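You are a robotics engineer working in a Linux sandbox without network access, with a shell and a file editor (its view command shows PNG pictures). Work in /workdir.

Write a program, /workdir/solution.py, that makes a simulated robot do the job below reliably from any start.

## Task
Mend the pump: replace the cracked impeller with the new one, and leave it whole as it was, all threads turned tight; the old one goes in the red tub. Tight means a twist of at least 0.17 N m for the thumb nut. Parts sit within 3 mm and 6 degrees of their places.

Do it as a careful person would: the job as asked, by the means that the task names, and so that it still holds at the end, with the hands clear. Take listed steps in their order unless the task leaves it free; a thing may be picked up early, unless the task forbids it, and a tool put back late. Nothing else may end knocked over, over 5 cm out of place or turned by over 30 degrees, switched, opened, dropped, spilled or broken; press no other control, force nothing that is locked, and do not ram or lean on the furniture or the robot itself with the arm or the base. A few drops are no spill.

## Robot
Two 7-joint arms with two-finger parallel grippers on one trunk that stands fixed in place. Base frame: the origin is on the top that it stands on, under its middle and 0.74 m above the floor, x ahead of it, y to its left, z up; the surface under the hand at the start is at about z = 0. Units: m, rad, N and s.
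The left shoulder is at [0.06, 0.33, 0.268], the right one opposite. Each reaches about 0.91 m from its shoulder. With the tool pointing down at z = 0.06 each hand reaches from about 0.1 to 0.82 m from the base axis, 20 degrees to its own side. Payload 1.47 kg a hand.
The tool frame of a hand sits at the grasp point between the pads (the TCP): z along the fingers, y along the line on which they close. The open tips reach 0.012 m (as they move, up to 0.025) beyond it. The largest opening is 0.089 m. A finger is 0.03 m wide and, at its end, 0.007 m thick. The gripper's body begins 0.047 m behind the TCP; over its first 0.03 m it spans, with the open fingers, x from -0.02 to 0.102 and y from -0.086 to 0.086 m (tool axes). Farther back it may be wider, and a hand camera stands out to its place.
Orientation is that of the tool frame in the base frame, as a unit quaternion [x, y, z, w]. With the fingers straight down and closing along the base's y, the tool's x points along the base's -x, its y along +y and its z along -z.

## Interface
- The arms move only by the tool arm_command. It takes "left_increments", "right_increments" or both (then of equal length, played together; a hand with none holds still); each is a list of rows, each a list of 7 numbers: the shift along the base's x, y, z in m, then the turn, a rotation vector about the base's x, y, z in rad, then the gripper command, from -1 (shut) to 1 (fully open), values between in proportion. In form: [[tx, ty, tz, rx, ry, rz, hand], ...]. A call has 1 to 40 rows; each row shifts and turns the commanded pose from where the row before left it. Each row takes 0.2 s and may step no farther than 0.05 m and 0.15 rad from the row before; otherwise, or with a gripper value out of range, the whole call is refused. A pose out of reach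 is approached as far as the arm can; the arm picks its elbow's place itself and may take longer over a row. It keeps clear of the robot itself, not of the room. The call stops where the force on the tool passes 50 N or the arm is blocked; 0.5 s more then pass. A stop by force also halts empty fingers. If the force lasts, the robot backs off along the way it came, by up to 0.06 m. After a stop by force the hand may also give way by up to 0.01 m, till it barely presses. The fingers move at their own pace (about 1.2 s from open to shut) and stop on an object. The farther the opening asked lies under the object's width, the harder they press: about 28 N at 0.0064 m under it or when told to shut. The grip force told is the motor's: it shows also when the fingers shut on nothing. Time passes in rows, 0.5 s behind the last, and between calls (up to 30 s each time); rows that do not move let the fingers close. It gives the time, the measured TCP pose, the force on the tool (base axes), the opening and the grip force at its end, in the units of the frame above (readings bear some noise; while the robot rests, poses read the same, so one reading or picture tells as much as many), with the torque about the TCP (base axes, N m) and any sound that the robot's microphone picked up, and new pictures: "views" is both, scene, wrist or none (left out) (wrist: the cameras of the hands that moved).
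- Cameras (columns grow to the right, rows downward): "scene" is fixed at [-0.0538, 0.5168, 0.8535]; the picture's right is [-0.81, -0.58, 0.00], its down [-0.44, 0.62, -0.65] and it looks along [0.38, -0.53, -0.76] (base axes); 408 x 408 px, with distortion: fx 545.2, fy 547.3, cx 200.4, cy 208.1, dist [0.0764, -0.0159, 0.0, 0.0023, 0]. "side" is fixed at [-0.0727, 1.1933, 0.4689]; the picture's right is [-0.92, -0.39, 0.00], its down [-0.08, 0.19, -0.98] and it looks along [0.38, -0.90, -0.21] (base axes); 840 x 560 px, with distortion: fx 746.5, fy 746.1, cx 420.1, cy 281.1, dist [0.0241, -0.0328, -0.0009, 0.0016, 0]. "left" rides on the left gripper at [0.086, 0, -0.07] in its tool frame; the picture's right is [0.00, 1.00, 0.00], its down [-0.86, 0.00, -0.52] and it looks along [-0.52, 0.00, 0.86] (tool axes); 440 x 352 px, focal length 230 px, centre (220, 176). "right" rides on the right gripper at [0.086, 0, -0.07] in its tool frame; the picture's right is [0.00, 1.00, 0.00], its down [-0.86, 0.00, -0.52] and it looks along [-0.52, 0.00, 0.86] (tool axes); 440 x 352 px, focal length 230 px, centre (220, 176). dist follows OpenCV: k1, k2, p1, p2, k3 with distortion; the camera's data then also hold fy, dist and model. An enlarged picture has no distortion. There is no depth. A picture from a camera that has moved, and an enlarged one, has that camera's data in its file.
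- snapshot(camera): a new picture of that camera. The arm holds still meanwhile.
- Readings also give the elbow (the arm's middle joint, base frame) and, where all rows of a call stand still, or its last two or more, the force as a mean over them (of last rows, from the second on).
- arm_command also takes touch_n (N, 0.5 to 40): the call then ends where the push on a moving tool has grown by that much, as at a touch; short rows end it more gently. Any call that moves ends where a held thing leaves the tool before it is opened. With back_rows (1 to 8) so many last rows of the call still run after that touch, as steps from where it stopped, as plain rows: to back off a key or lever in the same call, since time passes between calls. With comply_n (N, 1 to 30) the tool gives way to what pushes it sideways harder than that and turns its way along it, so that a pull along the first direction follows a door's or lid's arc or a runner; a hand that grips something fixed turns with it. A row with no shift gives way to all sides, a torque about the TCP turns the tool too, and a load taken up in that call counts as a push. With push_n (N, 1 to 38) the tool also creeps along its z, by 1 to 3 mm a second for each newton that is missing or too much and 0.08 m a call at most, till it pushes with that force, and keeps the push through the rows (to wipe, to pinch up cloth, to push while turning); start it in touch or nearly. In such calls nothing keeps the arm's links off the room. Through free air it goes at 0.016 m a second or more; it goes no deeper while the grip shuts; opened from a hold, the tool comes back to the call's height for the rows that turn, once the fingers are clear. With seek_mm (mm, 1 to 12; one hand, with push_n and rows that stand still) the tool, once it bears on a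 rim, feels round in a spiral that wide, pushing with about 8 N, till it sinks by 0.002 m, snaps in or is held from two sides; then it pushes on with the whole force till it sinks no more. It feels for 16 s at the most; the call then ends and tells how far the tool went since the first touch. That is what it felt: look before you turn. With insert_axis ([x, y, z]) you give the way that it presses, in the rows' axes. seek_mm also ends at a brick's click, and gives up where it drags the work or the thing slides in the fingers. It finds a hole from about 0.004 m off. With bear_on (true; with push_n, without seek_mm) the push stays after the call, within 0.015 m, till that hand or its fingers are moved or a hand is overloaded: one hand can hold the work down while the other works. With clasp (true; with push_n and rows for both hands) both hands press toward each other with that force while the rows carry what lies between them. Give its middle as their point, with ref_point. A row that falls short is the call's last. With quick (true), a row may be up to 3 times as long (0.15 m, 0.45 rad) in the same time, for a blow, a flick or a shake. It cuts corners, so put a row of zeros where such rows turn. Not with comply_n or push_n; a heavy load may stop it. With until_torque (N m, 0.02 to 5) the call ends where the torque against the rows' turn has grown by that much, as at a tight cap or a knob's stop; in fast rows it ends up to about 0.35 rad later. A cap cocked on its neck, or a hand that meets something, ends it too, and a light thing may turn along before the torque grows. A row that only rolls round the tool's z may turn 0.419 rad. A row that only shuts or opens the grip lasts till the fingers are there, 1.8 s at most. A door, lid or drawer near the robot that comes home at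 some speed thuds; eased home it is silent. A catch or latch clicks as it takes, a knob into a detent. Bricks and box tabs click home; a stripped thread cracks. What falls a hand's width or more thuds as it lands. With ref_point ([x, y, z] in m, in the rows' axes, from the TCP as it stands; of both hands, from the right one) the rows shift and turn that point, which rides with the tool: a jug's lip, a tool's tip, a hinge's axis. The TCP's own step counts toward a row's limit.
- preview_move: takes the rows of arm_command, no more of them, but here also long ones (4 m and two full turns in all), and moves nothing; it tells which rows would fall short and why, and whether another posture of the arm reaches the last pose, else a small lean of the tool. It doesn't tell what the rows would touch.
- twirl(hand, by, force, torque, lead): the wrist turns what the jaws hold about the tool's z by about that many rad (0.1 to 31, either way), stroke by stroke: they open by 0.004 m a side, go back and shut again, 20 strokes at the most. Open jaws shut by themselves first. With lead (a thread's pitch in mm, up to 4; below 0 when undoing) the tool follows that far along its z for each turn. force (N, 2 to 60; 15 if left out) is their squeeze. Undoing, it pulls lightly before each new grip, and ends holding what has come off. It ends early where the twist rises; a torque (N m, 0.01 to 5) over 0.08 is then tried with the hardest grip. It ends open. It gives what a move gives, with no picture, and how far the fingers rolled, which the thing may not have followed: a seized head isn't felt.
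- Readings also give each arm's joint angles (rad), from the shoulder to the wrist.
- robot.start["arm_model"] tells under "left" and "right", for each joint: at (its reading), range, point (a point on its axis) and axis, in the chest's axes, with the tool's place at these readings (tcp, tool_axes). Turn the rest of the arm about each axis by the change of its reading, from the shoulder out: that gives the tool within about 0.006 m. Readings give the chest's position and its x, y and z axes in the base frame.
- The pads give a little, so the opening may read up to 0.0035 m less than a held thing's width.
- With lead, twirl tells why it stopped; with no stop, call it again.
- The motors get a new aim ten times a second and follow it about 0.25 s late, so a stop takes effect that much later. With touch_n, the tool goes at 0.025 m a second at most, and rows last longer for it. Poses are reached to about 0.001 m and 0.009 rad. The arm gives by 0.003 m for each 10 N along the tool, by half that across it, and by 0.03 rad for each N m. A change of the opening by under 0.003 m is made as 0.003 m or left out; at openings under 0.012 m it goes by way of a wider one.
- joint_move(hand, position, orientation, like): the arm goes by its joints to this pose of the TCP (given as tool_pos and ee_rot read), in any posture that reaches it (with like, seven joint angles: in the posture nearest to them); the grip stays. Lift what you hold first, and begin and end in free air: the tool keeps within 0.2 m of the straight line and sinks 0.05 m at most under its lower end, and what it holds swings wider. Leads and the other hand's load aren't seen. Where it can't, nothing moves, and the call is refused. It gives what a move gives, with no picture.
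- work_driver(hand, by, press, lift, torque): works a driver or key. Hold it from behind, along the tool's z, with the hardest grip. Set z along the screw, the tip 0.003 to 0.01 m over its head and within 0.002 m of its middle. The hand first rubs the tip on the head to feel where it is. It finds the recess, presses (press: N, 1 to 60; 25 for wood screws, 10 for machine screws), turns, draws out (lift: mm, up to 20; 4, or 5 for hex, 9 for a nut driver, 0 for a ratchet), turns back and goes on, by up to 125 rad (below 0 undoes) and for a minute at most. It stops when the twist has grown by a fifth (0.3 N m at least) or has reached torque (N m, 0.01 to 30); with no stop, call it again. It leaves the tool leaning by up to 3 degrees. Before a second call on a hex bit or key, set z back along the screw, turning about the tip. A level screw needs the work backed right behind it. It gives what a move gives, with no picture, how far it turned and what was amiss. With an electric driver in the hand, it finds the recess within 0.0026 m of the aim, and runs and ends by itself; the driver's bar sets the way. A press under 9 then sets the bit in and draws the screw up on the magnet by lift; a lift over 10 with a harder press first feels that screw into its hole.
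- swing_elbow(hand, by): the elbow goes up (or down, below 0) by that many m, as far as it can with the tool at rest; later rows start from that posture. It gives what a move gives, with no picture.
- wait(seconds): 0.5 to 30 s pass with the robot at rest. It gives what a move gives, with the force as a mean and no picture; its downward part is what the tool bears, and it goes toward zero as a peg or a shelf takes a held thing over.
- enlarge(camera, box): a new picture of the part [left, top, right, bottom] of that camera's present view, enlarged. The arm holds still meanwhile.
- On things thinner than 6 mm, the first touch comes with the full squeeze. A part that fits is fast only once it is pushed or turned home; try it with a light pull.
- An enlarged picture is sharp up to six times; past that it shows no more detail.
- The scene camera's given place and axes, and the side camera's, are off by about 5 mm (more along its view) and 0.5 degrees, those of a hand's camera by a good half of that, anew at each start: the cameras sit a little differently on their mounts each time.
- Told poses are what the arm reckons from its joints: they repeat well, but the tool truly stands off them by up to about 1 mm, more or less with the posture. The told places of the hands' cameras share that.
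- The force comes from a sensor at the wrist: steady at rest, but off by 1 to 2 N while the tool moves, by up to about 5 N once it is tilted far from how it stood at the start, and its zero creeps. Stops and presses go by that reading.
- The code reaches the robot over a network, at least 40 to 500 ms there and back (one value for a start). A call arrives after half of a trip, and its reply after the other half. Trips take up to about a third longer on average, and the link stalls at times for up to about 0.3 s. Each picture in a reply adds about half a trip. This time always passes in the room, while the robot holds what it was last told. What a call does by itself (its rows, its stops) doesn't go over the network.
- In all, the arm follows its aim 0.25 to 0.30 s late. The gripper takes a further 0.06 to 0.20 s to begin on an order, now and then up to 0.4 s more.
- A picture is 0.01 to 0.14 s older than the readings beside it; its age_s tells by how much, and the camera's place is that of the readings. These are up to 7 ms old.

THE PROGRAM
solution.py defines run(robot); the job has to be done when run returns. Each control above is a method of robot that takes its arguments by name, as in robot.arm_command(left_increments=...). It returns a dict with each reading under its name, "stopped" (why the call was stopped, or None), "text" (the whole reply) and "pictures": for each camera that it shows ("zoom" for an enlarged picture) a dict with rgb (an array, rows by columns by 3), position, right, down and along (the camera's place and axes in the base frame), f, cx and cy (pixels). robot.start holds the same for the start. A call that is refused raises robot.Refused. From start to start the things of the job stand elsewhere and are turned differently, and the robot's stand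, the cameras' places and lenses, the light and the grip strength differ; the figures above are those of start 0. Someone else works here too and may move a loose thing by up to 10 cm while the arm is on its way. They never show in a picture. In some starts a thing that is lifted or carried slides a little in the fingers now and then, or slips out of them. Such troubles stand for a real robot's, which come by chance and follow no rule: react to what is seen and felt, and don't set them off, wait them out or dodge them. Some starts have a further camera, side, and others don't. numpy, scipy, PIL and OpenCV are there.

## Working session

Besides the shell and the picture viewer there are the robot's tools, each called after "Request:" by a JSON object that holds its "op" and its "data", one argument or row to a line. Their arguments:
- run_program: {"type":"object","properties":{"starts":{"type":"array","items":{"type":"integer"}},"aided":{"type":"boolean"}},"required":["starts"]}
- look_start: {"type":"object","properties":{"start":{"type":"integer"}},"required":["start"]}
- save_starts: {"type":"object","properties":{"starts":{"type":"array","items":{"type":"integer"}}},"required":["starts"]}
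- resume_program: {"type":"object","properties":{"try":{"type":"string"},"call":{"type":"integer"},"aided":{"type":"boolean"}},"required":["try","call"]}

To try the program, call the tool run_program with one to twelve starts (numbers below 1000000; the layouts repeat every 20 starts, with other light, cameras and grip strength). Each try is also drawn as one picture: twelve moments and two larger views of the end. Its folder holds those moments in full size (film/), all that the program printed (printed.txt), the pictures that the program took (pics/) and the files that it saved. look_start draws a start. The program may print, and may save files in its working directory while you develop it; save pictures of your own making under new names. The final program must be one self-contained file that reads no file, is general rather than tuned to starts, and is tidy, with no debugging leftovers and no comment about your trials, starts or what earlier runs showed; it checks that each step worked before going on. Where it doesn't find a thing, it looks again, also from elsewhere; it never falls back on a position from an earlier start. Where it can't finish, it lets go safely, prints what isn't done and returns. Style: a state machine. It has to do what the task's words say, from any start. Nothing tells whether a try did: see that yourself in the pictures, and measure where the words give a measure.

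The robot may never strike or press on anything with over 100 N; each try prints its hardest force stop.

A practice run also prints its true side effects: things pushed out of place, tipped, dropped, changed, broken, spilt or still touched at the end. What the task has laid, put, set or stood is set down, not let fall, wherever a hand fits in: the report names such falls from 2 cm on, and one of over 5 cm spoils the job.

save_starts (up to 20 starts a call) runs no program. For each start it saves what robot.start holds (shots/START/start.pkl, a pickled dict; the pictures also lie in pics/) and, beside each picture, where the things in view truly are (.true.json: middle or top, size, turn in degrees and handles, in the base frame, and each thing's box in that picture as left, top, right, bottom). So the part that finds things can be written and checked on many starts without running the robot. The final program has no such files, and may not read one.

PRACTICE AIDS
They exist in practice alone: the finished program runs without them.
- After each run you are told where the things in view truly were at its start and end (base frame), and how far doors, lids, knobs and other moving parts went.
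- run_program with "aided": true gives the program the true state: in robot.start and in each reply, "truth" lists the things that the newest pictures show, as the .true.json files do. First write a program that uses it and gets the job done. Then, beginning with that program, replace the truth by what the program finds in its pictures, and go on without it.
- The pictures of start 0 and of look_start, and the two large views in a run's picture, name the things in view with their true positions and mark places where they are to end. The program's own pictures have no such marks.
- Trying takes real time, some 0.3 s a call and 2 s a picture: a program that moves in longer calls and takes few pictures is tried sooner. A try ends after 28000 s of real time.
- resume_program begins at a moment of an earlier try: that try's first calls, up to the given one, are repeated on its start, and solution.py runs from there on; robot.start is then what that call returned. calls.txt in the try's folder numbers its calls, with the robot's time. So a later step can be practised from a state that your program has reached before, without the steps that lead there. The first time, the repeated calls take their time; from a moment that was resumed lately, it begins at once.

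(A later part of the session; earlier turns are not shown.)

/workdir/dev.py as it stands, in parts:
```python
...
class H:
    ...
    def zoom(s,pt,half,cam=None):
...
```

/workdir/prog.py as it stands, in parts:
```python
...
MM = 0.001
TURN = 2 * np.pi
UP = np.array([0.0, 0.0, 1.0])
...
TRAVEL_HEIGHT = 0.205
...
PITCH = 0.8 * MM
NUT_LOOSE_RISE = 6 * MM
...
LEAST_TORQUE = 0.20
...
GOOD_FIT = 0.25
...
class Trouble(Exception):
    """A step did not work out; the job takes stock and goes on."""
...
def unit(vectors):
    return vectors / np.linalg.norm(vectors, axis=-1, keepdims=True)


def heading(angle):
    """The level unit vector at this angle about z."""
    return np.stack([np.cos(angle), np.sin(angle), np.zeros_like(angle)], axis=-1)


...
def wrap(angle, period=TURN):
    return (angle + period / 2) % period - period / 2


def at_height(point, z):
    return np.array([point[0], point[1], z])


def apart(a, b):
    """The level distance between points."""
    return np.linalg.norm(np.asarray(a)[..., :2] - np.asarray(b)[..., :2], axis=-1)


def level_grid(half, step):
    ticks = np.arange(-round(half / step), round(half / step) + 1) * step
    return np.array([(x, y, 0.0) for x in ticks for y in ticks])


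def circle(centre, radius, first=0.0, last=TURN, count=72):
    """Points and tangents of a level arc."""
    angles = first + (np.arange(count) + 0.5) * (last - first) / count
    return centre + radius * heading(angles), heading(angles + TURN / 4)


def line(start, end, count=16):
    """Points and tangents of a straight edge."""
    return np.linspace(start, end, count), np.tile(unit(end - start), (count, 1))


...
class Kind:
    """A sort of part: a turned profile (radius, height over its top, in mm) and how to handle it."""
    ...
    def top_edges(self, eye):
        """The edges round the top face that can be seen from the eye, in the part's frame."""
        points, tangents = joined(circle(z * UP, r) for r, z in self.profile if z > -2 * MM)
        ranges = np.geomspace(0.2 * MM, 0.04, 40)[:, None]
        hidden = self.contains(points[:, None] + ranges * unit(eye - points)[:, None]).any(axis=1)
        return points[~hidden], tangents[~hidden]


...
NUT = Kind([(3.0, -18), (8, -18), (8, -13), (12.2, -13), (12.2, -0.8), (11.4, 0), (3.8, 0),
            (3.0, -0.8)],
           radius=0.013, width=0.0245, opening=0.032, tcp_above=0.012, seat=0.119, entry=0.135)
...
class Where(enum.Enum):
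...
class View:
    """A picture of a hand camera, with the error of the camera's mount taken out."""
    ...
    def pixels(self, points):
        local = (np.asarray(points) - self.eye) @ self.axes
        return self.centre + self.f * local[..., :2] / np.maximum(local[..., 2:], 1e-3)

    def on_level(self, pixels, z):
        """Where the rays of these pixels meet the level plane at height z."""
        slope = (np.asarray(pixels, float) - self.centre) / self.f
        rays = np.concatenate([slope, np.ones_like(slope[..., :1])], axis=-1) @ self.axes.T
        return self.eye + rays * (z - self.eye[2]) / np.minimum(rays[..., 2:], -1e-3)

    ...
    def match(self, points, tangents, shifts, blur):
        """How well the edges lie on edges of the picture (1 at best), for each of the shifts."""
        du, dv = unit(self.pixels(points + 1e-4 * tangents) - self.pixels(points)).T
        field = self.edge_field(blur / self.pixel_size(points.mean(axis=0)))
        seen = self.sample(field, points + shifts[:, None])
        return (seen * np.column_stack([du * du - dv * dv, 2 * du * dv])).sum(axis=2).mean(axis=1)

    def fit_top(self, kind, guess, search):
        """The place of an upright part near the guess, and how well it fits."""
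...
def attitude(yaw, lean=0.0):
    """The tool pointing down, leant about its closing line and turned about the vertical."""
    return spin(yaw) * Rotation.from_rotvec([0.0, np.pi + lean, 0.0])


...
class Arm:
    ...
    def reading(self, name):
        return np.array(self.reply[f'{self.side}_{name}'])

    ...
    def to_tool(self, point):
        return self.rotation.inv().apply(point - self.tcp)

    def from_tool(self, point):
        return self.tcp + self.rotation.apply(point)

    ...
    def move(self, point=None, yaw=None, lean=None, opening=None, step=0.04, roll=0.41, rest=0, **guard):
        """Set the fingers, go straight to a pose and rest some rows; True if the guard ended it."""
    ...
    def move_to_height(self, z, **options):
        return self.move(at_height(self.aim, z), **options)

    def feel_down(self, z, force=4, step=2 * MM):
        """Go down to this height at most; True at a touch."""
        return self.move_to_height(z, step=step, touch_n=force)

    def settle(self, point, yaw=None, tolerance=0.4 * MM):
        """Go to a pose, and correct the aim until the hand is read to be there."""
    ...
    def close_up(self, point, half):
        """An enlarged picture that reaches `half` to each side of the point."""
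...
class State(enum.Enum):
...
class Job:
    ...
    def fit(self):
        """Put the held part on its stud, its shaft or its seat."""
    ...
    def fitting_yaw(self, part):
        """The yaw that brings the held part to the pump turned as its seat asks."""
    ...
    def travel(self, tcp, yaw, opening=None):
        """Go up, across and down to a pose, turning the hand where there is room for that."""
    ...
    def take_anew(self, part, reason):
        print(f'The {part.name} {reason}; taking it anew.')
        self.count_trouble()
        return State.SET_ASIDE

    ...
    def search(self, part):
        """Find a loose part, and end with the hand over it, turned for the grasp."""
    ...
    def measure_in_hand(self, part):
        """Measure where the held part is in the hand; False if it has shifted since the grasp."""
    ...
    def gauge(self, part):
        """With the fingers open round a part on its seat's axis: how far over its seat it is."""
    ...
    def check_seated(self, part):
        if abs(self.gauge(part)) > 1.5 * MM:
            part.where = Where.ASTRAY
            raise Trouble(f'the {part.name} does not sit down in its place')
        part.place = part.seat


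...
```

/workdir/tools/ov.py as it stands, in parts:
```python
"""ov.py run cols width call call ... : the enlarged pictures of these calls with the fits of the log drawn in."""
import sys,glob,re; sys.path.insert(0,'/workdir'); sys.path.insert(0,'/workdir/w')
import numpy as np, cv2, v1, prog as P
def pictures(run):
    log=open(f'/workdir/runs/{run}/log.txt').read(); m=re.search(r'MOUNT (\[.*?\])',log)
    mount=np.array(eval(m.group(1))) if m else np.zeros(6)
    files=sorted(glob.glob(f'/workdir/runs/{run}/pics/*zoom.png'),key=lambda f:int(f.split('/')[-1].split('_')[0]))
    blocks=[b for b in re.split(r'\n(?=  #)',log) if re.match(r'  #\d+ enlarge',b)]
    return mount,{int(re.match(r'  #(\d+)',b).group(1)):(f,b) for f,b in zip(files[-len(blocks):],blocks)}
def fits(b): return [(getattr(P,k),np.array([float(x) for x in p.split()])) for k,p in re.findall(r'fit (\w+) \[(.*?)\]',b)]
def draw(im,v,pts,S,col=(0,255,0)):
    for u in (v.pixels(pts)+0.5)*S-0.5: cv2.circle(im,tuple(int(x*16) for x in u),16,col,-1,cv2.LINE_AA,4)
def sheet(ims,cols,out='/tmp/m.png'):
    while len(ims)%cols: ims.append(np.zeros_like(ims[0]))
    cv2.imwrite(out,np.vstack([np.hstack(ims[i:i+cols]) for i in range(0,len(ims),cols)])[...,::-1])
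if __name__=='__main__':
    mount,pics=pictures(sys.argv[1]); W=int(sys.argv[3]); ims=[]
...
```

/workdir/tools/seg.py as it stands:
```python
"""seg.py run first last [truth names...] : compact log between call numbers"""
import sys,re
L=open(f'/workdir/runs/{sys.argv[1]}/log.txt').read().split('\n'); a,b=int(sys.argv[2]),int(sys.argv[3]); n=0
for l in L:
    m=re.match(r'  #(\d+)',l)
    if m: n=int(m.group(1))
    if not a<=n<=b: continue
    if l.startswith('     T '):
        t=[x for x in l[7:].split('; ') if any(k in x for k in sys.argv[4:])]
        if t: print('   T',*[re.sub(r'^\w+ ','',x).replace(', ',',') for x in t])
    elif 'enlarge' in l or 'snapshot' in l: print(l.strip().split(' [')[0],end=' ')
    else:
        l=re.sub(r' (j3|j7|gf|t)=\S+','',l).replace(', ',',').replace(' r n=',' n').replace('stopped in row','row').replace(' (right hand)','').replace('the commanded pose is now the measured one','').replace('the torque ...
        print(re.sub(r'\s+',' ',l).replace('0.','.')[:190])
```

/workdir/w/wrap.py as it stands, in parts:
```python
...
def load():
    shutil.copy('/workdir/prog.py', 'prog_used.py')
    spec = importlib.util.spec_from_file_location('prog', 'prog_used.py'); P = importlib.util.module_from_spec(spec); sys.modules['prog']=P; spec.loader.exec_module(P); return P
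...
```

View /workdir/runs/035_start2/film.png

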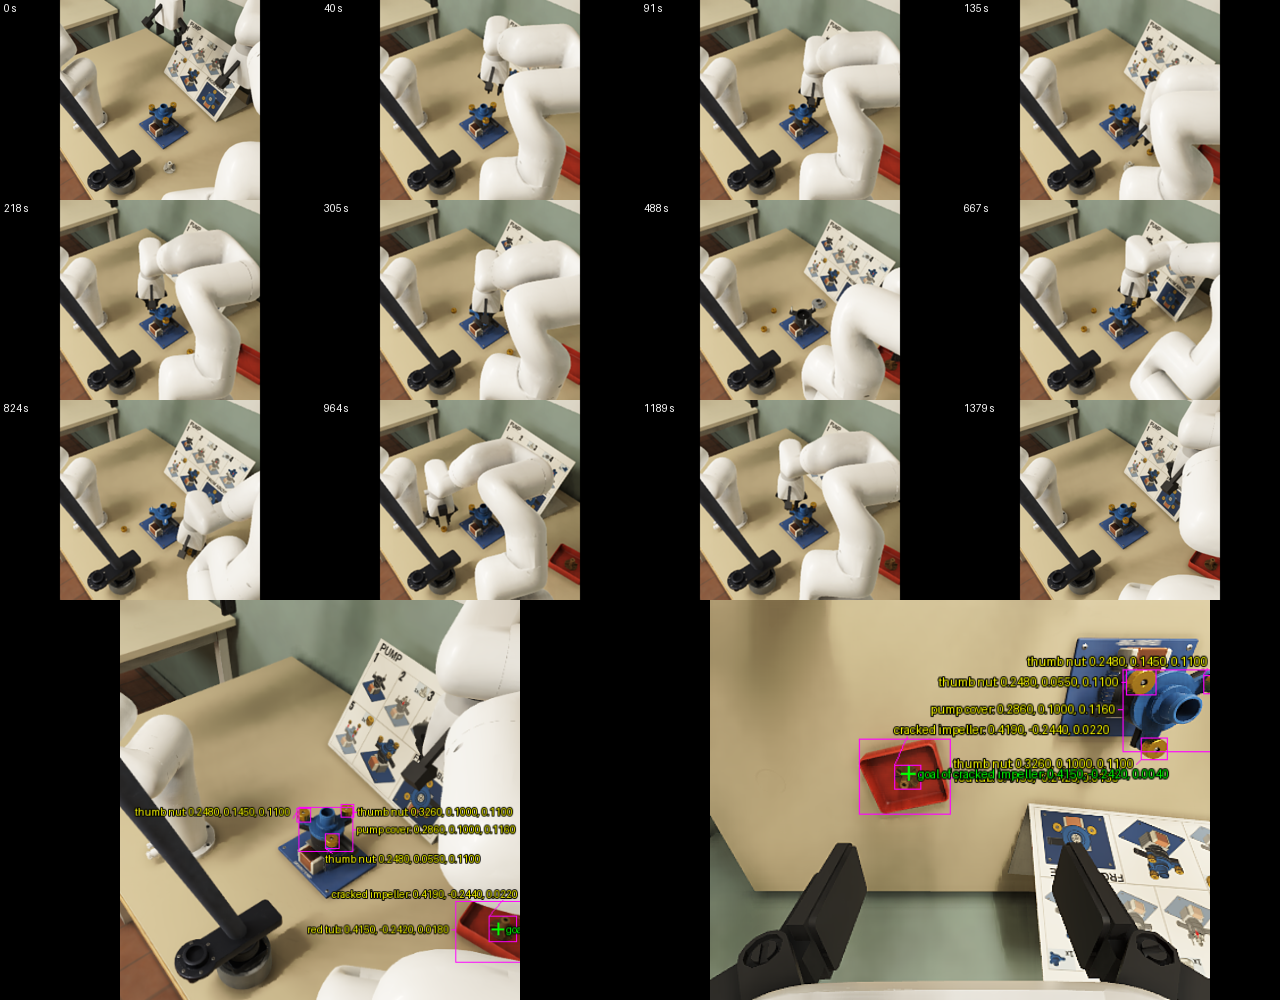

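```bash
cd /workdir && cat > tools/vw.py <<'E'
import sys,glob,re,pickle; sys.path[:0]=['/workdir','/workdir/w']
import numpy as np, cv2, prog as P
def view(run,n):
    d=pickle.load(open(f'/workdir/runs/{run}/view_{n}.pkl','rb')); v=P.View(d,d['eye'],d['axes'],d['mount']); v.d=d; return v
def views(run): return sorted(int(re.search(r'view_(\d+)',f).group(1)) for f in glob.glob(f'/workdir/runs/{run}/view_*.pkl'))
def draw(im,v,pts,S,col=(0,255,0)):
    for u in (v.pixels(pts)+0.5)*S-0.5: cv2.circle(im,tuple(int(x*16) for x in u),14,col,-1,cv2.LINE_AA,4)
def sheet(ims,cols,out='/tmp/m.png'):
    while len(ims)%cols: ims.append(np.zeros_like(ims[0]))
    cv2.imwrite(out,np.vstack([np.hstack(ims[i:i+cols]) for i in range(0,len(ims),cols)])[...,::-1])
def block(run,n):
    log=open(f'/workdir/runs/{run}/log.txt').read()
    return next(b for b in re.split(r'\n(?=  #)',log) if b.startswith(f'  #{n} '))
def fits(b): return [(getattr(P,k),np.array([float(x) for x in p.split()])) for k,p in re.findall(r'fit (\w+) \[(.*?)\]',b)]
if __name__=='__main__':
    W=int(sys.argv[2]); ims=[]; run=None
    for a in sys.argv[3:]:
        if 'start' in a: run=a; continue
        v=view(run,int(a)); S=W/v.rgb.shape[1]
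        im=cv2.resize(v.rgb.astype(np.uint8),None,fx=S,fy=S,interpolation=cv2.INTER_CUBIC)
        for k,p in fits(block(run,int(a)))[:1]: draw(im,v,k.top_edges(v.eye-p)[0][::3]+p,S)
        cv2.putText(im,a,(4,16),0,0.5,(255,0,255)); ims.append(cv2.resize(im,(W,int(W*.8))))
    sheet(ims,int(sys.argv[1]))
E
ls runs/035_start11 | grep -c view_; python - <<'E'
import sys,re,glob,json; sys.path[:0]=['/workdir','/workdir/w','/workdir/tools']
import numpy as np, vw, v1, prog as P
np.set_printoptions(precision=2,suppress=True,linewidth=200)
run='035_start11'
log=open(f'runs/{run}/log.txt').read()
bl=[b for b in re.split(r'\n(?=  #)',log) if re.match(r'  #\d+ enlarge',b)]
files=sorted(glob.glob(f'runs/{run}/pics/*zoom.json'),key=lambda f:int(f.split('/')[-1].split('_')[0]))
print(len(bl),len(files))
ns=[]
for b,f in zip(bl,files):
    m=re.search(r'gauge thumb nut 3 (\S+)',b)
    if not m: continue
    n=int(re.match(r'  #(\d+)',b).group(1)); ns.append(n); v=vw.view(run,n); j=json.load(open(f))
    k,p=vw.fits(b)[0]; px=v.pixels(p)
    A=np.column_stack([j[a] for a in('right','down','along')])
    v2=P.View(v.d,np.array(j['position']),A,v.d['mount'])
    print(n,m.group(1),'read',v.on_level(px,0.119)[:2]*1e3,'pic',v2.on_level(px,0.119)[:2]*1e3,'dpos',(v2.eye-v.eye)*1e3,'tcp',v.d['tcp']*1e3,re.search(r's=(\S+)',b).group(1))
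print(*ns)
E
```

```text
91
79 79
538 5.31 read [304.19   7.03] pic [303.63   6.94] dpos [-0.22  0.04 -0.48] tcp [299.4   4.9 137.7] 0.56
545 4.28 read [303.12   7.06] pic [302.69   6.67] dpos [-0.14 -0.32 -0.23] tcp [299.4   5.  135.4] 0.51
550 3.98 read [303.04   6.4 ] pic [302.53   6.46] dpos [-0.23  0.25 -0.24] tcp [299.3   5.3 134.7] 0.46
556 2.45 read [301.53   5.9 ] pic [301.45   6.21] dpos [-0.09  0.47  0.23] tcp [299.2   5.2 134.1] 0.49
562 2.42 read [301.5    6.16] pic [301.25   6.31] dpos [-0.05  0.12 -0.03] tcp [298.9   5.2 132.5] 0.44
569 1.26 read [300.28   6.06] pic [299.87   5.99] dpos [-0.19  0.15 -0.23] tcp [298.7   5.5 132.7] 0.40
575 0.26 read [299.3    5.58] pic [298.92   5.59] dpos [-0.25  0.04  0.05] tcp [298.7   5.  131.5] 0.44
582 0.84 read [299.9    5.65] pic [299.2    5.33] dpos [-0.21 -0.12 -0.57] tcp [298.6   5.1 131.4] 0.41
588 -0.86 read [298.19   5.29] pic [297.82   5.41] dpos [-0.01  0.28 -0.29] tcp [298.6   5.1 131.6] 0.48
737 -0.62 read [298.32   5.5 ] pic [297.59   5.39] dpos [-0.47 -0.08 -0.26] tcp [299.5   5.4 130.2] 0.42
538 545 550 556 562 569 575 582 588 737
```

```bash
cd /workdir && python tools/vw.py 3 400 035_start11 556 562 569 575 582 588 && python tools/seg.py 035_start11 569 590 | cut -c1-150
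```

```text
#569 enlarge  fit NUT [.2985 .0055 .1208] d=[-.6 .2] s=.40
 gauge thumb nut 3 1.26
 #570 n2 d=[.0,.0,-1.0],.00 p=[.2988,.0053,.1326] yaw=.301 F=[.0,-1.3,3.7] Tz=.0 o=.0248 
 #571 n27 d=[.0,.0,.0],-5.22 p=[.2984,.0053,.1317] yaw=1.355 F=[-2.2,1.4,.9] Tz=.02 o=.0248 
 #572 n14 d=[.0,.0,.0],5.23 p=[.2983,.0053,.1315] yaw=.305 F=[.7,1.1,.4] Tz=.02 o=.0319 
 #573 n1 d=[.0,.0,-.2],.00 p=[.2987,.005,.1315] yaw=.299 F=[.5,.7,.6] Tz=.02 o=.0319 
#575 enlarge  fit NUT [.2987 .0054 .1196] d=[-.4 .1] s=.44
 gauge thumb nut 3 .26
 #576 n2 d=[.0,.0,-1.0],.00 p=[.2987,.005,.1316] yaw=.297 F=[-.2,-.9,3.7] Tz=.0 o=.0244 
 #577 n3 d=[.0,.0,.0],-.47 p=[.2988,.0048,.1315] yaw=-.178 F=[-.8,-1.9,3.9] Tz=.03 o=.0244 
 #578 n3 d=[.0,.0,.0],.47 p=[.2986,.0052,.1303] yaw=.295 F=[.8,1.1,.6] Tz=.01 o=.0315 
 #579 n1 d=[.0,.0,.6],.00 p=[.2985,.0051,.1314] yaw=.291 F=[.5,1.0,.9] Tz=.01 o=.0315 
 #580 n1 d=[.4,.1,-.1],.00 p=[.2986,.0051,.1314] yaw=.291 F=[.5,1.2,.8] Tz=.02 o=.0315 
#582 enlarge  fit NUT [.2997 .0056 .1192] d=[.6 .3] s=.41
 gauge thumb nut 3 .84
 #583 n2 d=[.0,.0,-1.0],.00 p=[.2994,.0051,.1313] yaw=.301 F=[-.7,-1.1,4.0] Tz=.04 o=.0231 
 #584 n25 d=[.0,.0,.0],-5.00 p=[.2974,.0059,.1302] yaw=2.223 F=[.3,1.2,.2] Tz=-.01 o=.0231 row 23: torque; 
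 #585 n12 d=[.0,.0,.0],4.36 p=[.2973,.006,.1302] yaw=.309 F=[1.0,.6,.4] Tz=.01 o=.0323 
 #586 n1 d=[1.7,-.6,1.1],.00 p=[.2987,.0052,.1317] yaw=.301 F=[.8,.4,.3] Tz=.01 o=.0323 
#588 enlarge  fit NUT [.2979 .0052 .1193] d=[-1.2 -.1] s=.48
 gauge thumb nut 3 -.86
 #589 n3 d=[.0,.0,4.0],.00 p=[.2986,.0054,.1717] yaw=.301 F=[.6,.4,.9] Tz=.02 o=.0323 
STATE TIGHTEN #589
 #590 n1 d=[.0,.0,33.7],.00 p=[.2991,.005,.2054] yaw=.301 F=[.5,.7,.3] Tz=.02 o=.0323 
```

View /tmp/m.png

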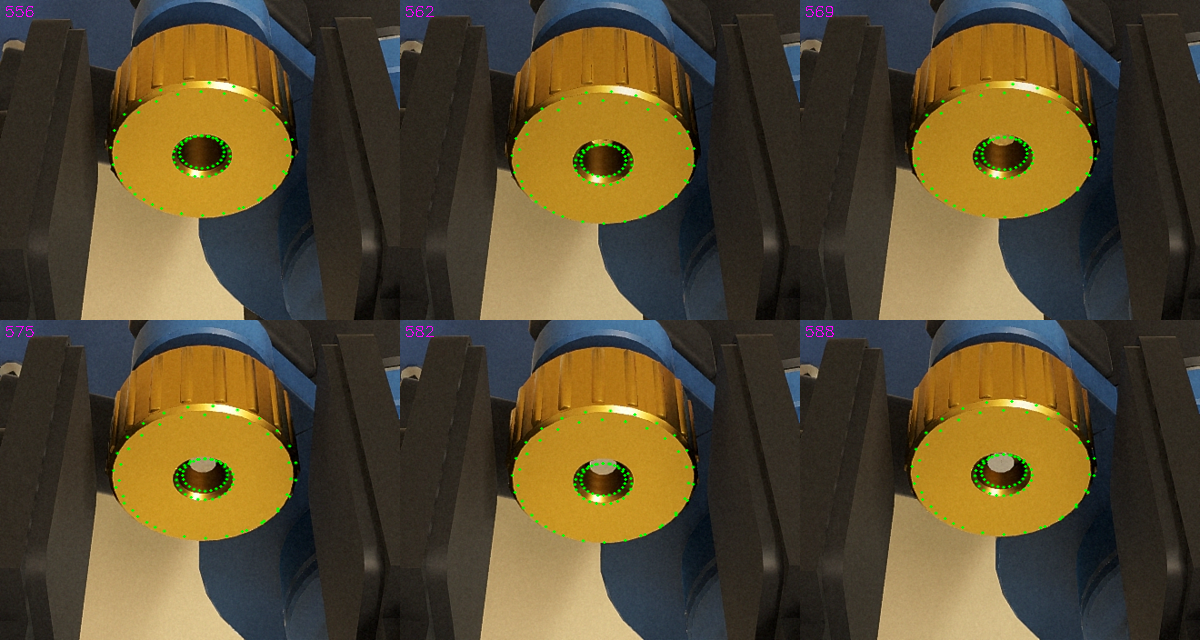

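```bash
cd /workdir && cat > /tmp/prof.py <<'E'
import sys,re; sys.path[:0]=['/workdir','/workdir/w','/workdir/tools']
import numpy as np, vw, prog as P, cv2
rows=[]
for name,R in (('NUT',15),('IMPELLER',11),('PLATE',20),('COVER',18)):
    kind=getattr(P,name); ims=[]
    for run in ['035_start11','035_start3','035_start5','035_start2']:
        log=open(f'runs/{run}/log.txt').read()
        bl=[b for b in re.split(r'\n(?=  #)',log) if re.match(r'  #\d+ enlarge',b) and f'fit {name}' in b and ('gauge' in b or 'inhand' in b)]
        b=bl[-1 if run[-1] in '15' else 0]; n=int(re.match(r'  #(\d+)',b).group(1)); v=vw.view(run,n); p=vw.fits(b)[0][1]
        fw=P.unit((p-v.eye)*[1,1,0]); ri=np.cross(fw,P.UP)
        t=np.linspace(-R,R,300)*1e-3
        pts=p+t[None,:,None]*ri-t[:,None,None]*fw
        im=cv2.remap(v.rgb,v.pixels(pts).astype(np.float32),None,cv2.INTER_CUBIC).clip(0,255).astype(np.uint8).copy()
        for k in range(-R,R+1):
            c=int(round(149.5+k*149.5/R)); L=6 if k%5==0 else 2
            cv2.line(im,(c,150-L),(c,150+L),(255,0,255)); cv2.line(im,(150-L,c),(150+L,c),(255,0,255))
        ims.append(im)
    rows+=ims
vw.sheet(rows,4)
E
python /tmp/prof.py
```

```text
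(no output)
```

View /tmp/m.png

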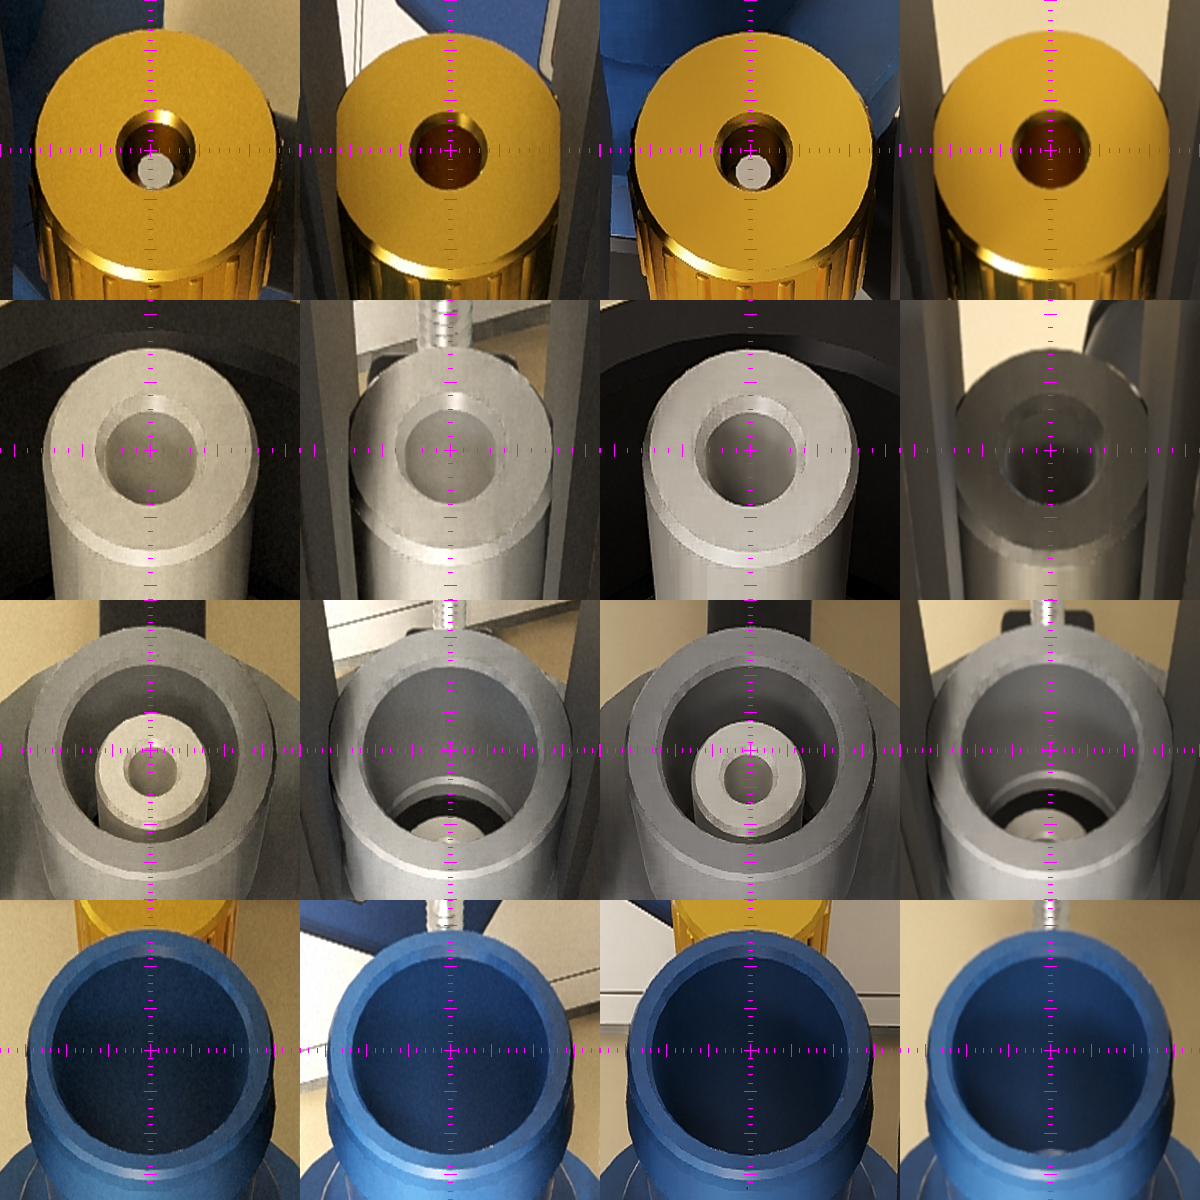

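```bash
cd /workdir && cat > /tmp/prof2.py <<'E'
import sys,re; sys.path[:0]=['/workdir','/workdir/w','/workdir/tools']
import numpy as np, vw, prog as P, cv2
from scipy.optimize import minimize
np.set_printoptions(precision=2,suppress=True,linewidth=200)
init={'NUT':[3.3,.6,3.9,11.9,12.5,.6],'IMPELLER':[3.4,.6,4.1,7.4,8,.6],'PLATE':[12,.6,12.6,16.3,17,.6],'COVER':[11.9,.6,12.5,14.3,15,.6]}
for name,x0 in init.items():
    data=[]
    for run in ['035_start11','035_start3','035_start5','035_start2']:
        log=open(f'runs/{run}/log.txt').read()
        bl=[b for b in re.split(r'\n(?=  #)',log) if re.match(r'  #\d+ enlarge',b) and f'fit {name}' in b and b.count('fit ')==1 and 'marks' not in b]
        for b in bl[::max(1,len(bl)//4)][:5]:
            n=int(re.match(r'  #(\d+)',b).group(1)); data.append([vw.view(run,n),vw.fits(b)[0][1]])
    def mk(x): return P.Kind([(x[0],-12),(x[4],-12),(x[4],-x[5]),(x[3],0),(x[2],0),(x[0],-x[1])],0,0,0,0,0,0)
    def refit(k):
        for d in data: d[1]=d[0].fit_top(k,d[1],0.002)[0]
    def cost(x):
        k=mk(x); s=[]
        for v,p in data:
            pts,tg=k.top_edges(v.eye-p); s.append(v.match(pts+p,tg,P.level_grid(0.0002,0.0001),0.0002).max())
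        return -np.mean(s)
    x=np.array(x0,float); refit(mk(x)); c0=cost(x)
    for step in (0.2,0.1,0.1,0.05):
        for i in range(6):
            c=[(cost(x+np.eye(6)[i]*d),d) for d in(-step,0,step)]; x[i]+=min(c)[1]
        refit(mk(x))
    print(name,len(data),x,c0,cost(x))
E
time python /tmp/prof2.py
```

```text
NUT 18 [ 3.35  0.7   4.05 11.85 12.55  0.6 ] -0.7207818989042835 -0.7329667167917473
IMPELLER 20 [3.45 0.6  4.1  7.35 8.   0.6 ] -0.6073757775032371 -0.6111148663056676
PLATE 16 [12.    0.7  12.6  16.45 16.9   0.85] -0.595687656061807 -0.6079649146446733
COVER 20 [11.95  0.6  12.55 14.35 15.1   0.6 ] -0.6363948275800639 -0.6425708605963305
real	0m14.018s
user	0m13.910s
sys	0m0.190s
```

```bash
cd /workdir && python tools/seg.py 035_start2 422 450 nut | cut -c1-190 | sed 's/nut \[[^]]*0.009\] y-*[0-9]* t0//g'; python tools/vw.py 4 300 035_start2 $(python - <<'E'
import sys; sys.path.insert(0,'tools'); import vw
print(*[n for n in vw.views('035_start2') if 424<n<445][-4:])
E
); for s in 3 11 5 2; do grep -c "is seated\|^STATE" runs/035_start$s/log.txt; done
```

```text
 #422 n8 d=[.0,.0,-4.0],.00 p=[.2297,.2597,.0295] yaw=.620 F=[-.2,.0,.3] Tz=.02 o=.032 
#424 enlarge    T nut [0.326,0.1,0.11] y127 t0  
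 fit NUT [.2299 .26 .018 ] d=[-.4 .1] s=.55
 #425 n1 d=[-.4,.1,.0],.00 p=[.2298,.2597,.03] yaw=.618 F=[-.2,-.1,.3] Tz=.01 o=.032 
 #426 n2 d=[.0,.0,.0],.00 p=[.2299,.2597,.03] yaw=.618 F=[.0,-.2,.4] Tz=.01 o=.023 
#428 enlarge    T nut [0.326,0.1,0.11] y127 t0  
 fit NUT [.2298 .2594 .018 ] d=[-.1 -.6] s=.55
 #429 n1 d=[.0,.0,4.0],.00 p=[.2292,.2596,.0692] yaw=.618 F=[.0,.3,-.5] Tz=.01 o=.023 
STATE FIT thumb nut 2 #429
 #430 n4 d=[.0,.0,135.0],.00 p=[.2286,.2592,.2054] yaw=.620 F=[.0,-.8,-.6] Tz=.01 o=.023 
 #431 n3 d=[17.6,-114.1,.0],.18 p=[.2464,.1451,.2046] yaw=.801 F=[-.2,-.2,-.5] Tz=.01 o=.023 
 #432 n2 d=[.0,.0,-51.0],.00 p=[.2465,.1459,.1542] yaw=.801 F=[.0,.0,-.2] Tz=.01 o=.023 
#434 enlarge    T nut [0.326,0.1,0.11] y127 t0 nut [0.247,0.145,0.134] y23 t0 
 fit NUT [.247 .1459 .1422] d=[.5 .3] s=.47
 inhand thumb nut 2 [-.16 .18 12.4 ] True
 #435 n1 d=[.0,-.3,.0],.00 p=[.2469,.1457,.1545] yaw=.799 F=[-.1,-.2,-.1] Tz=.01 o=.023 
 #436 n1 d=[.4,.0,-.3],.00 p=[.2476,.1448,.1543] yaw=.799 F=[.0,-.3,-.2] Tz=.01 o=.023 
 #437 n1 d=[-.1,.6,-.2],.00 p=[.2472,.1465,.1543] yaw=.799 F=[.0,-.3,-.1] Tz=.01 o=.023 
 #438 n1 d=[.2,-.6,-.2],.00 p=[.2474,.1449,.153] yaw=.799 F=[.0,-.2,-.2] Tz=.02 o=.023 
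 #439 n1 d=[.1,.5,.7],.00 p=[.248,.1456,.154] yaw=.799 F=[-.1,-.1,-.3] Tz=.02 o=.023 
 #440 n11 d=[.0,.0,-21.0],.00 p=[.2479,.1455,.1402] yaw=.799 F=[.0,-.5,.5] Tz=.0 o=.023 row 9: touch; 
 #441 n2 d=[.0,.0,13.8],.00 p=[.2475,.1457,.1543] yaw=.799 F=[-.1,-.3,.2] Tz=.01 o=.023 
#443 enlarge    T nut [0.326,0.1,0.11] y127 t0 nut [0.248,0.146,0.13] y23 t0 
 fit NUT [.2452 .1434 .1419] d=[-2.3 -2.5] s=.60
 inhand thumb nut 2 [-.16 .18 12.4 ] False
SAY The thumb nut 2 has shifted in the fingers; taking it anew.
STATE SET_ASIDE thumb nut 2 #443
 #444 n2 d=[.0,.0,51.0],.00 p=[.2471,.1459,.2056] yaw=.801 F=[-.1,-.2,-.4] Tz=.01 o=.023 
 #445 n6 d=[27.5,-21.6,.0],-.39 p=[.2746,-.065,.2051] yaw=.411 F=[.2,-.1,-.1] Tz=.02 o=.023 
 #446 n3 d=[.0,.0,-12.0],.00 p=[.2763,-.065,.0852] yaw=.411 F=[-.3,-.1,-.4] Tz=.02 o=.023 
 #447 n9 d=[.0,.0,-43.0],.00 p=[.2748,-.0652,.0424] yaw=.411 F=[-.2,-.2,-.1] Tz=.02 o=.023 
 #448 n12 d=[.0,.0,-24.0],.00 p=[.2752,-.0649,.033] yaw=.411 F=[.0,.0,.8] Tz=.02 o=.023 row 7: touch; 
 #449 n4 d=[.0,.0,4.0],.00 p=[.2748,-.0648,.0736] yaw=.411 F=[.0,-.2,.2] Tz=.02 o=.0324 
STATE PICK_UP thumb nut 2 #449
 #450 n4 d=[.0,.0,132.0],.00 p=[.2748,-.0651,.2049] yaw=.411 F=[-.1,-.1,.1] Tz=.01 o=.0324 
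34
31
31
34
```

View /tmp/m.png

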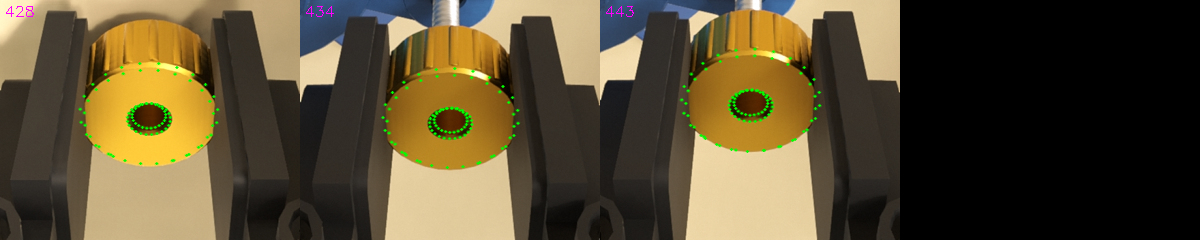

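```bash
cd /workdir && cat > tools/ed.py <<'E'
class Ed:
    def __init__(s,f='/workdir/prog.py'): s.f=f; s.s=open(f).read()
    def rep(s,a,b):
        assert s.s.count(a)==1,(s.s.count(a),a); s.s=s.s.replace(a,b)
    def between(s,a,b,new):
        assert s.s.count(a)==1,(s.s.count(a),a)
        i=s.s.index(a); j=s.s.index(b,i+1); s.s=s.s[:i]+new+s.s[j:]
    def method(s,name,new):
        import re
        m=re.search(r'    def %s\(self.*?(?=\n    def |\n    @|\n    # ----|\n\n\S)'%name,s.s,re.S); assert m,name
        s.s=s.s[:m.start()]+new.rstrip('\n')+('\n' if m.group(0).endswith('\n') else '')+s.s[m.end():]
    def save(s): open(s.f,'w').write(s.s)
E
python - <<'E'
import sys; sys.path.insert(0,'tools')
from ed import Ed
e=Ed()
e.between("NUT = Kind(","           radius=0.013","""NUT = Kind([(3.35, -18), (8, -18), (8, -13), (12.5, -13), (12.5, -0.6), (11.85, 0), (4.0, 0),
            (3.35, -0.7)],
""")
e.between("COVER = Kind(","             radius=0.064","""COVER = Kind([(11.95, -46), (35, -46), (35, -40), (21, -40), (21, -27), (15, -27), (15, -0.6),
              (14.35, 0), (12.55, 0), (11.95, -0.6)],
""")
e.between("PLATE = Kind(","             radius=0.034","""PLATE = Kind([(12, -25), (26, -25), (26, -20), (34, -20), (34, -16), (17, -16), (17, -0.7),
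              (16.4, 0), (12.6, 0), (12, -0.6)],
""")
e.between("IMPELLER = Kind(","                radius=0.023","""IMPELLER = Kind([(3.45, -36), (23, -36), (23, -33), (8, -33), (8, -0.6), (7.35, 0), (4.1, 0),
                 (3.45, -0.6)],
""")
e.method('fit','''    def fit(self):
        """Put the held part on its stud, its shaft or its seat."""
        arm, part, kind = self.arm, self.part, self.part.kind
        yaw = self.fitting_yaw(part)
        self.travel(at_height(part.seat, TRAVEL_HEIGHT), yaw)
        arm.move_to_height(kind.entry + kind.tcp_above + 0.016)
        home = part.seat[2] + (NUT_LOOSE_RISE if kind is NUT else 0.0)
        for nudge in NUDGES:
            if not self.measure_in_hand(part):
                return self.take_anew(part, 'has shifted too far in the fingers')
            if part is self.cover:
                yaw = arm.yaw + wrap(part.seat_turn - self.measure_turn(part), kind.period)
            offset = attitude(yaw).apply(part.in_hand)
            arm.settle(at_height(part.seat, kind.entry + 7 * MM) + nudge - offset, yaw)
            waiting = arm.aim[2]
            touched = arm.feel_down(home - offset[2] - 4 * MM, force=5)
            if self.measure_in_hand(part) and touched and arm.from_tool(part.in_hand)[2] < home + 2 * MM:
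                break
            arm.move_to_height(waiting, step=0.01)
        else:
            return self.take_anew(part, 'does not go on')
        arm.load = None
        arm.move(opening=kind.opening)
        part.where, part.place = Where.SEATED, at_height(part.seat, home)
        if kind is not NUT:
            self.check_seated(part)
            arm.move_to_height(TRAVEL_HEIGHT)
        return State.CHOOSE
''')
e.method('measure_in_hand','''    def measure_in_hand(self, part):
        """Measure how far the held part has slid down the fingers; False if it is not held well."""
        arm, kind = self.arm, part.kind
        view = arm.close_up(arm.from_tool(part.in_hand), kind.width / 2 + 0.012)
        top = view.fit_on_axis(kind, arm.from_tool(part.in_hand), 8 * MM)
        if top is None:
            return False
        part.in_hand[2] = arm.to_tool(top)[2]
        return -3 * MM < part.in_hand[2] - kind.tcp_above < 7 * MM

    def measure_turn(self, part):
        arm, kind = self.arm, part.kind
        view = arm.close_up(arm.from_tool(part.in_hand) - 0.03 * UP, 0.055)
        return view.fit_marks(kind, arm.from_tool(part.in_hand), arm.yaw + self.grip_turn)[1]
''')
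e.method('gauge','''    def gauge(self, part):
        """With the fingers open round a part on its seat's axis: how far over its seat it is."""
        view = self.arm.close_up(part.place, part.kind.width / 2 + 9 * MM)
        top = view.fit_on_axis(part.kind, at_height(part.seat, part.place[2]), 4 * MM)
        if top is None:
            part.where = Where.ASTRAY
            raise Trouble(f'the {part.name} is not in its place')
        part.place = at_height(part.seat, top[2])
        return top[2] - part.seat[2]
''')
e.rep('''    def fit_marks(self, kind, place, turn):''','''    def fit_on_axis(self, kind, guess, search):
        """The place of an upright part that is straight above or below the guess; None if there is none."""
        place, score = self.fit_top(kind, guess, search)
        ray = place - self.eye
        top = self.eye + ray * ((guess - self.eye)[:2] @ ray[:2]) / (ray[:2] @ ray[:2])
        return top if score > GOOD_FIT and apart(top, guess) < 1.5 * MM else None

    def fit_marks(self, kind, place, turn):''')
e.rep('''# ---------------------------------------------------------------------- parts
''','''# ---------------------------------------------------------------------- parts

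NUDGES = [np.zeros(3)] + [size * MM * heading(quarter * TURN / 4)
                          for size in (0.7, 1.4) for quarter in (0, 2, 1, 3)]

''')
e.rep('''        twists = [0.0]
        while twists[-1] < torque and arm.aim[3] > last:
            if len(twists) > 5 and LEAST_TORQUE < twists[-1] < twists[-5] + 0.015:
                break
            arm.move(yaw=arm.aim[3] - np.clip(torque - twists[-1] + 0.02, 0.03, 0.1))
            twists.append(arm.reading('wrist_torque')[2] - slack)
''','''        twists, step = [0.0], 0.04
        while twists[-1] < torque and arm.aim[3] > last:
            if len(twists) > 5 and LEAST_TORQUE < twists[-1] < twists[-5] + 0.015:
                break
            arm.move(yaw=arm.aim[3] - step)
            twists.append(arm.reading('wrist_torque')[2] - slack)
            stiffness = max((twists[-1] - twists[-2]) / step, 0.8)
            step = np.clip((torque + 0.02 - twists[-1]) / stiffness, 0.025, 0.1)
''')
e.rep("roll=0.2 if rise < 2 * PITCH else 0.41","roll=0.15 if rise < 1.5 * PITCH else 0.41")
e.rep("        for _ in range(4):\n            if abs(self.yaw","        for _ in range(3):\n            if abs(self.yaw")
e.save()
E
python -c "import prog"; cat > tools/sum.sh <<'E'
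#!/bin/bash
# compact in-hand / gauge / twist summary
for r in "$@"; do echo "== $r"; grep -h "gauge\|twist\|inhand" runs/$r/log.txt | sed -e 's/^ *//' -e 's/thumb nut /n/' -e 's/gauge /g:/' -e 's/twist /t:/' -e 's/inhand /ih:/' -e 's/  */ /g' -e 's/ -> />/' -e 's/new impeller/imp/' -e 's/inlet plate/pl/' -e 's/ True//' -e 's/False/F/' | grep "${PAT:-.}" | tr '\n' '|' | sed 's/0\././g' | cut -c1-${W:-1500}; echo; done
E
chmod +x tools/sum.sh
```

```text
(no output)
```

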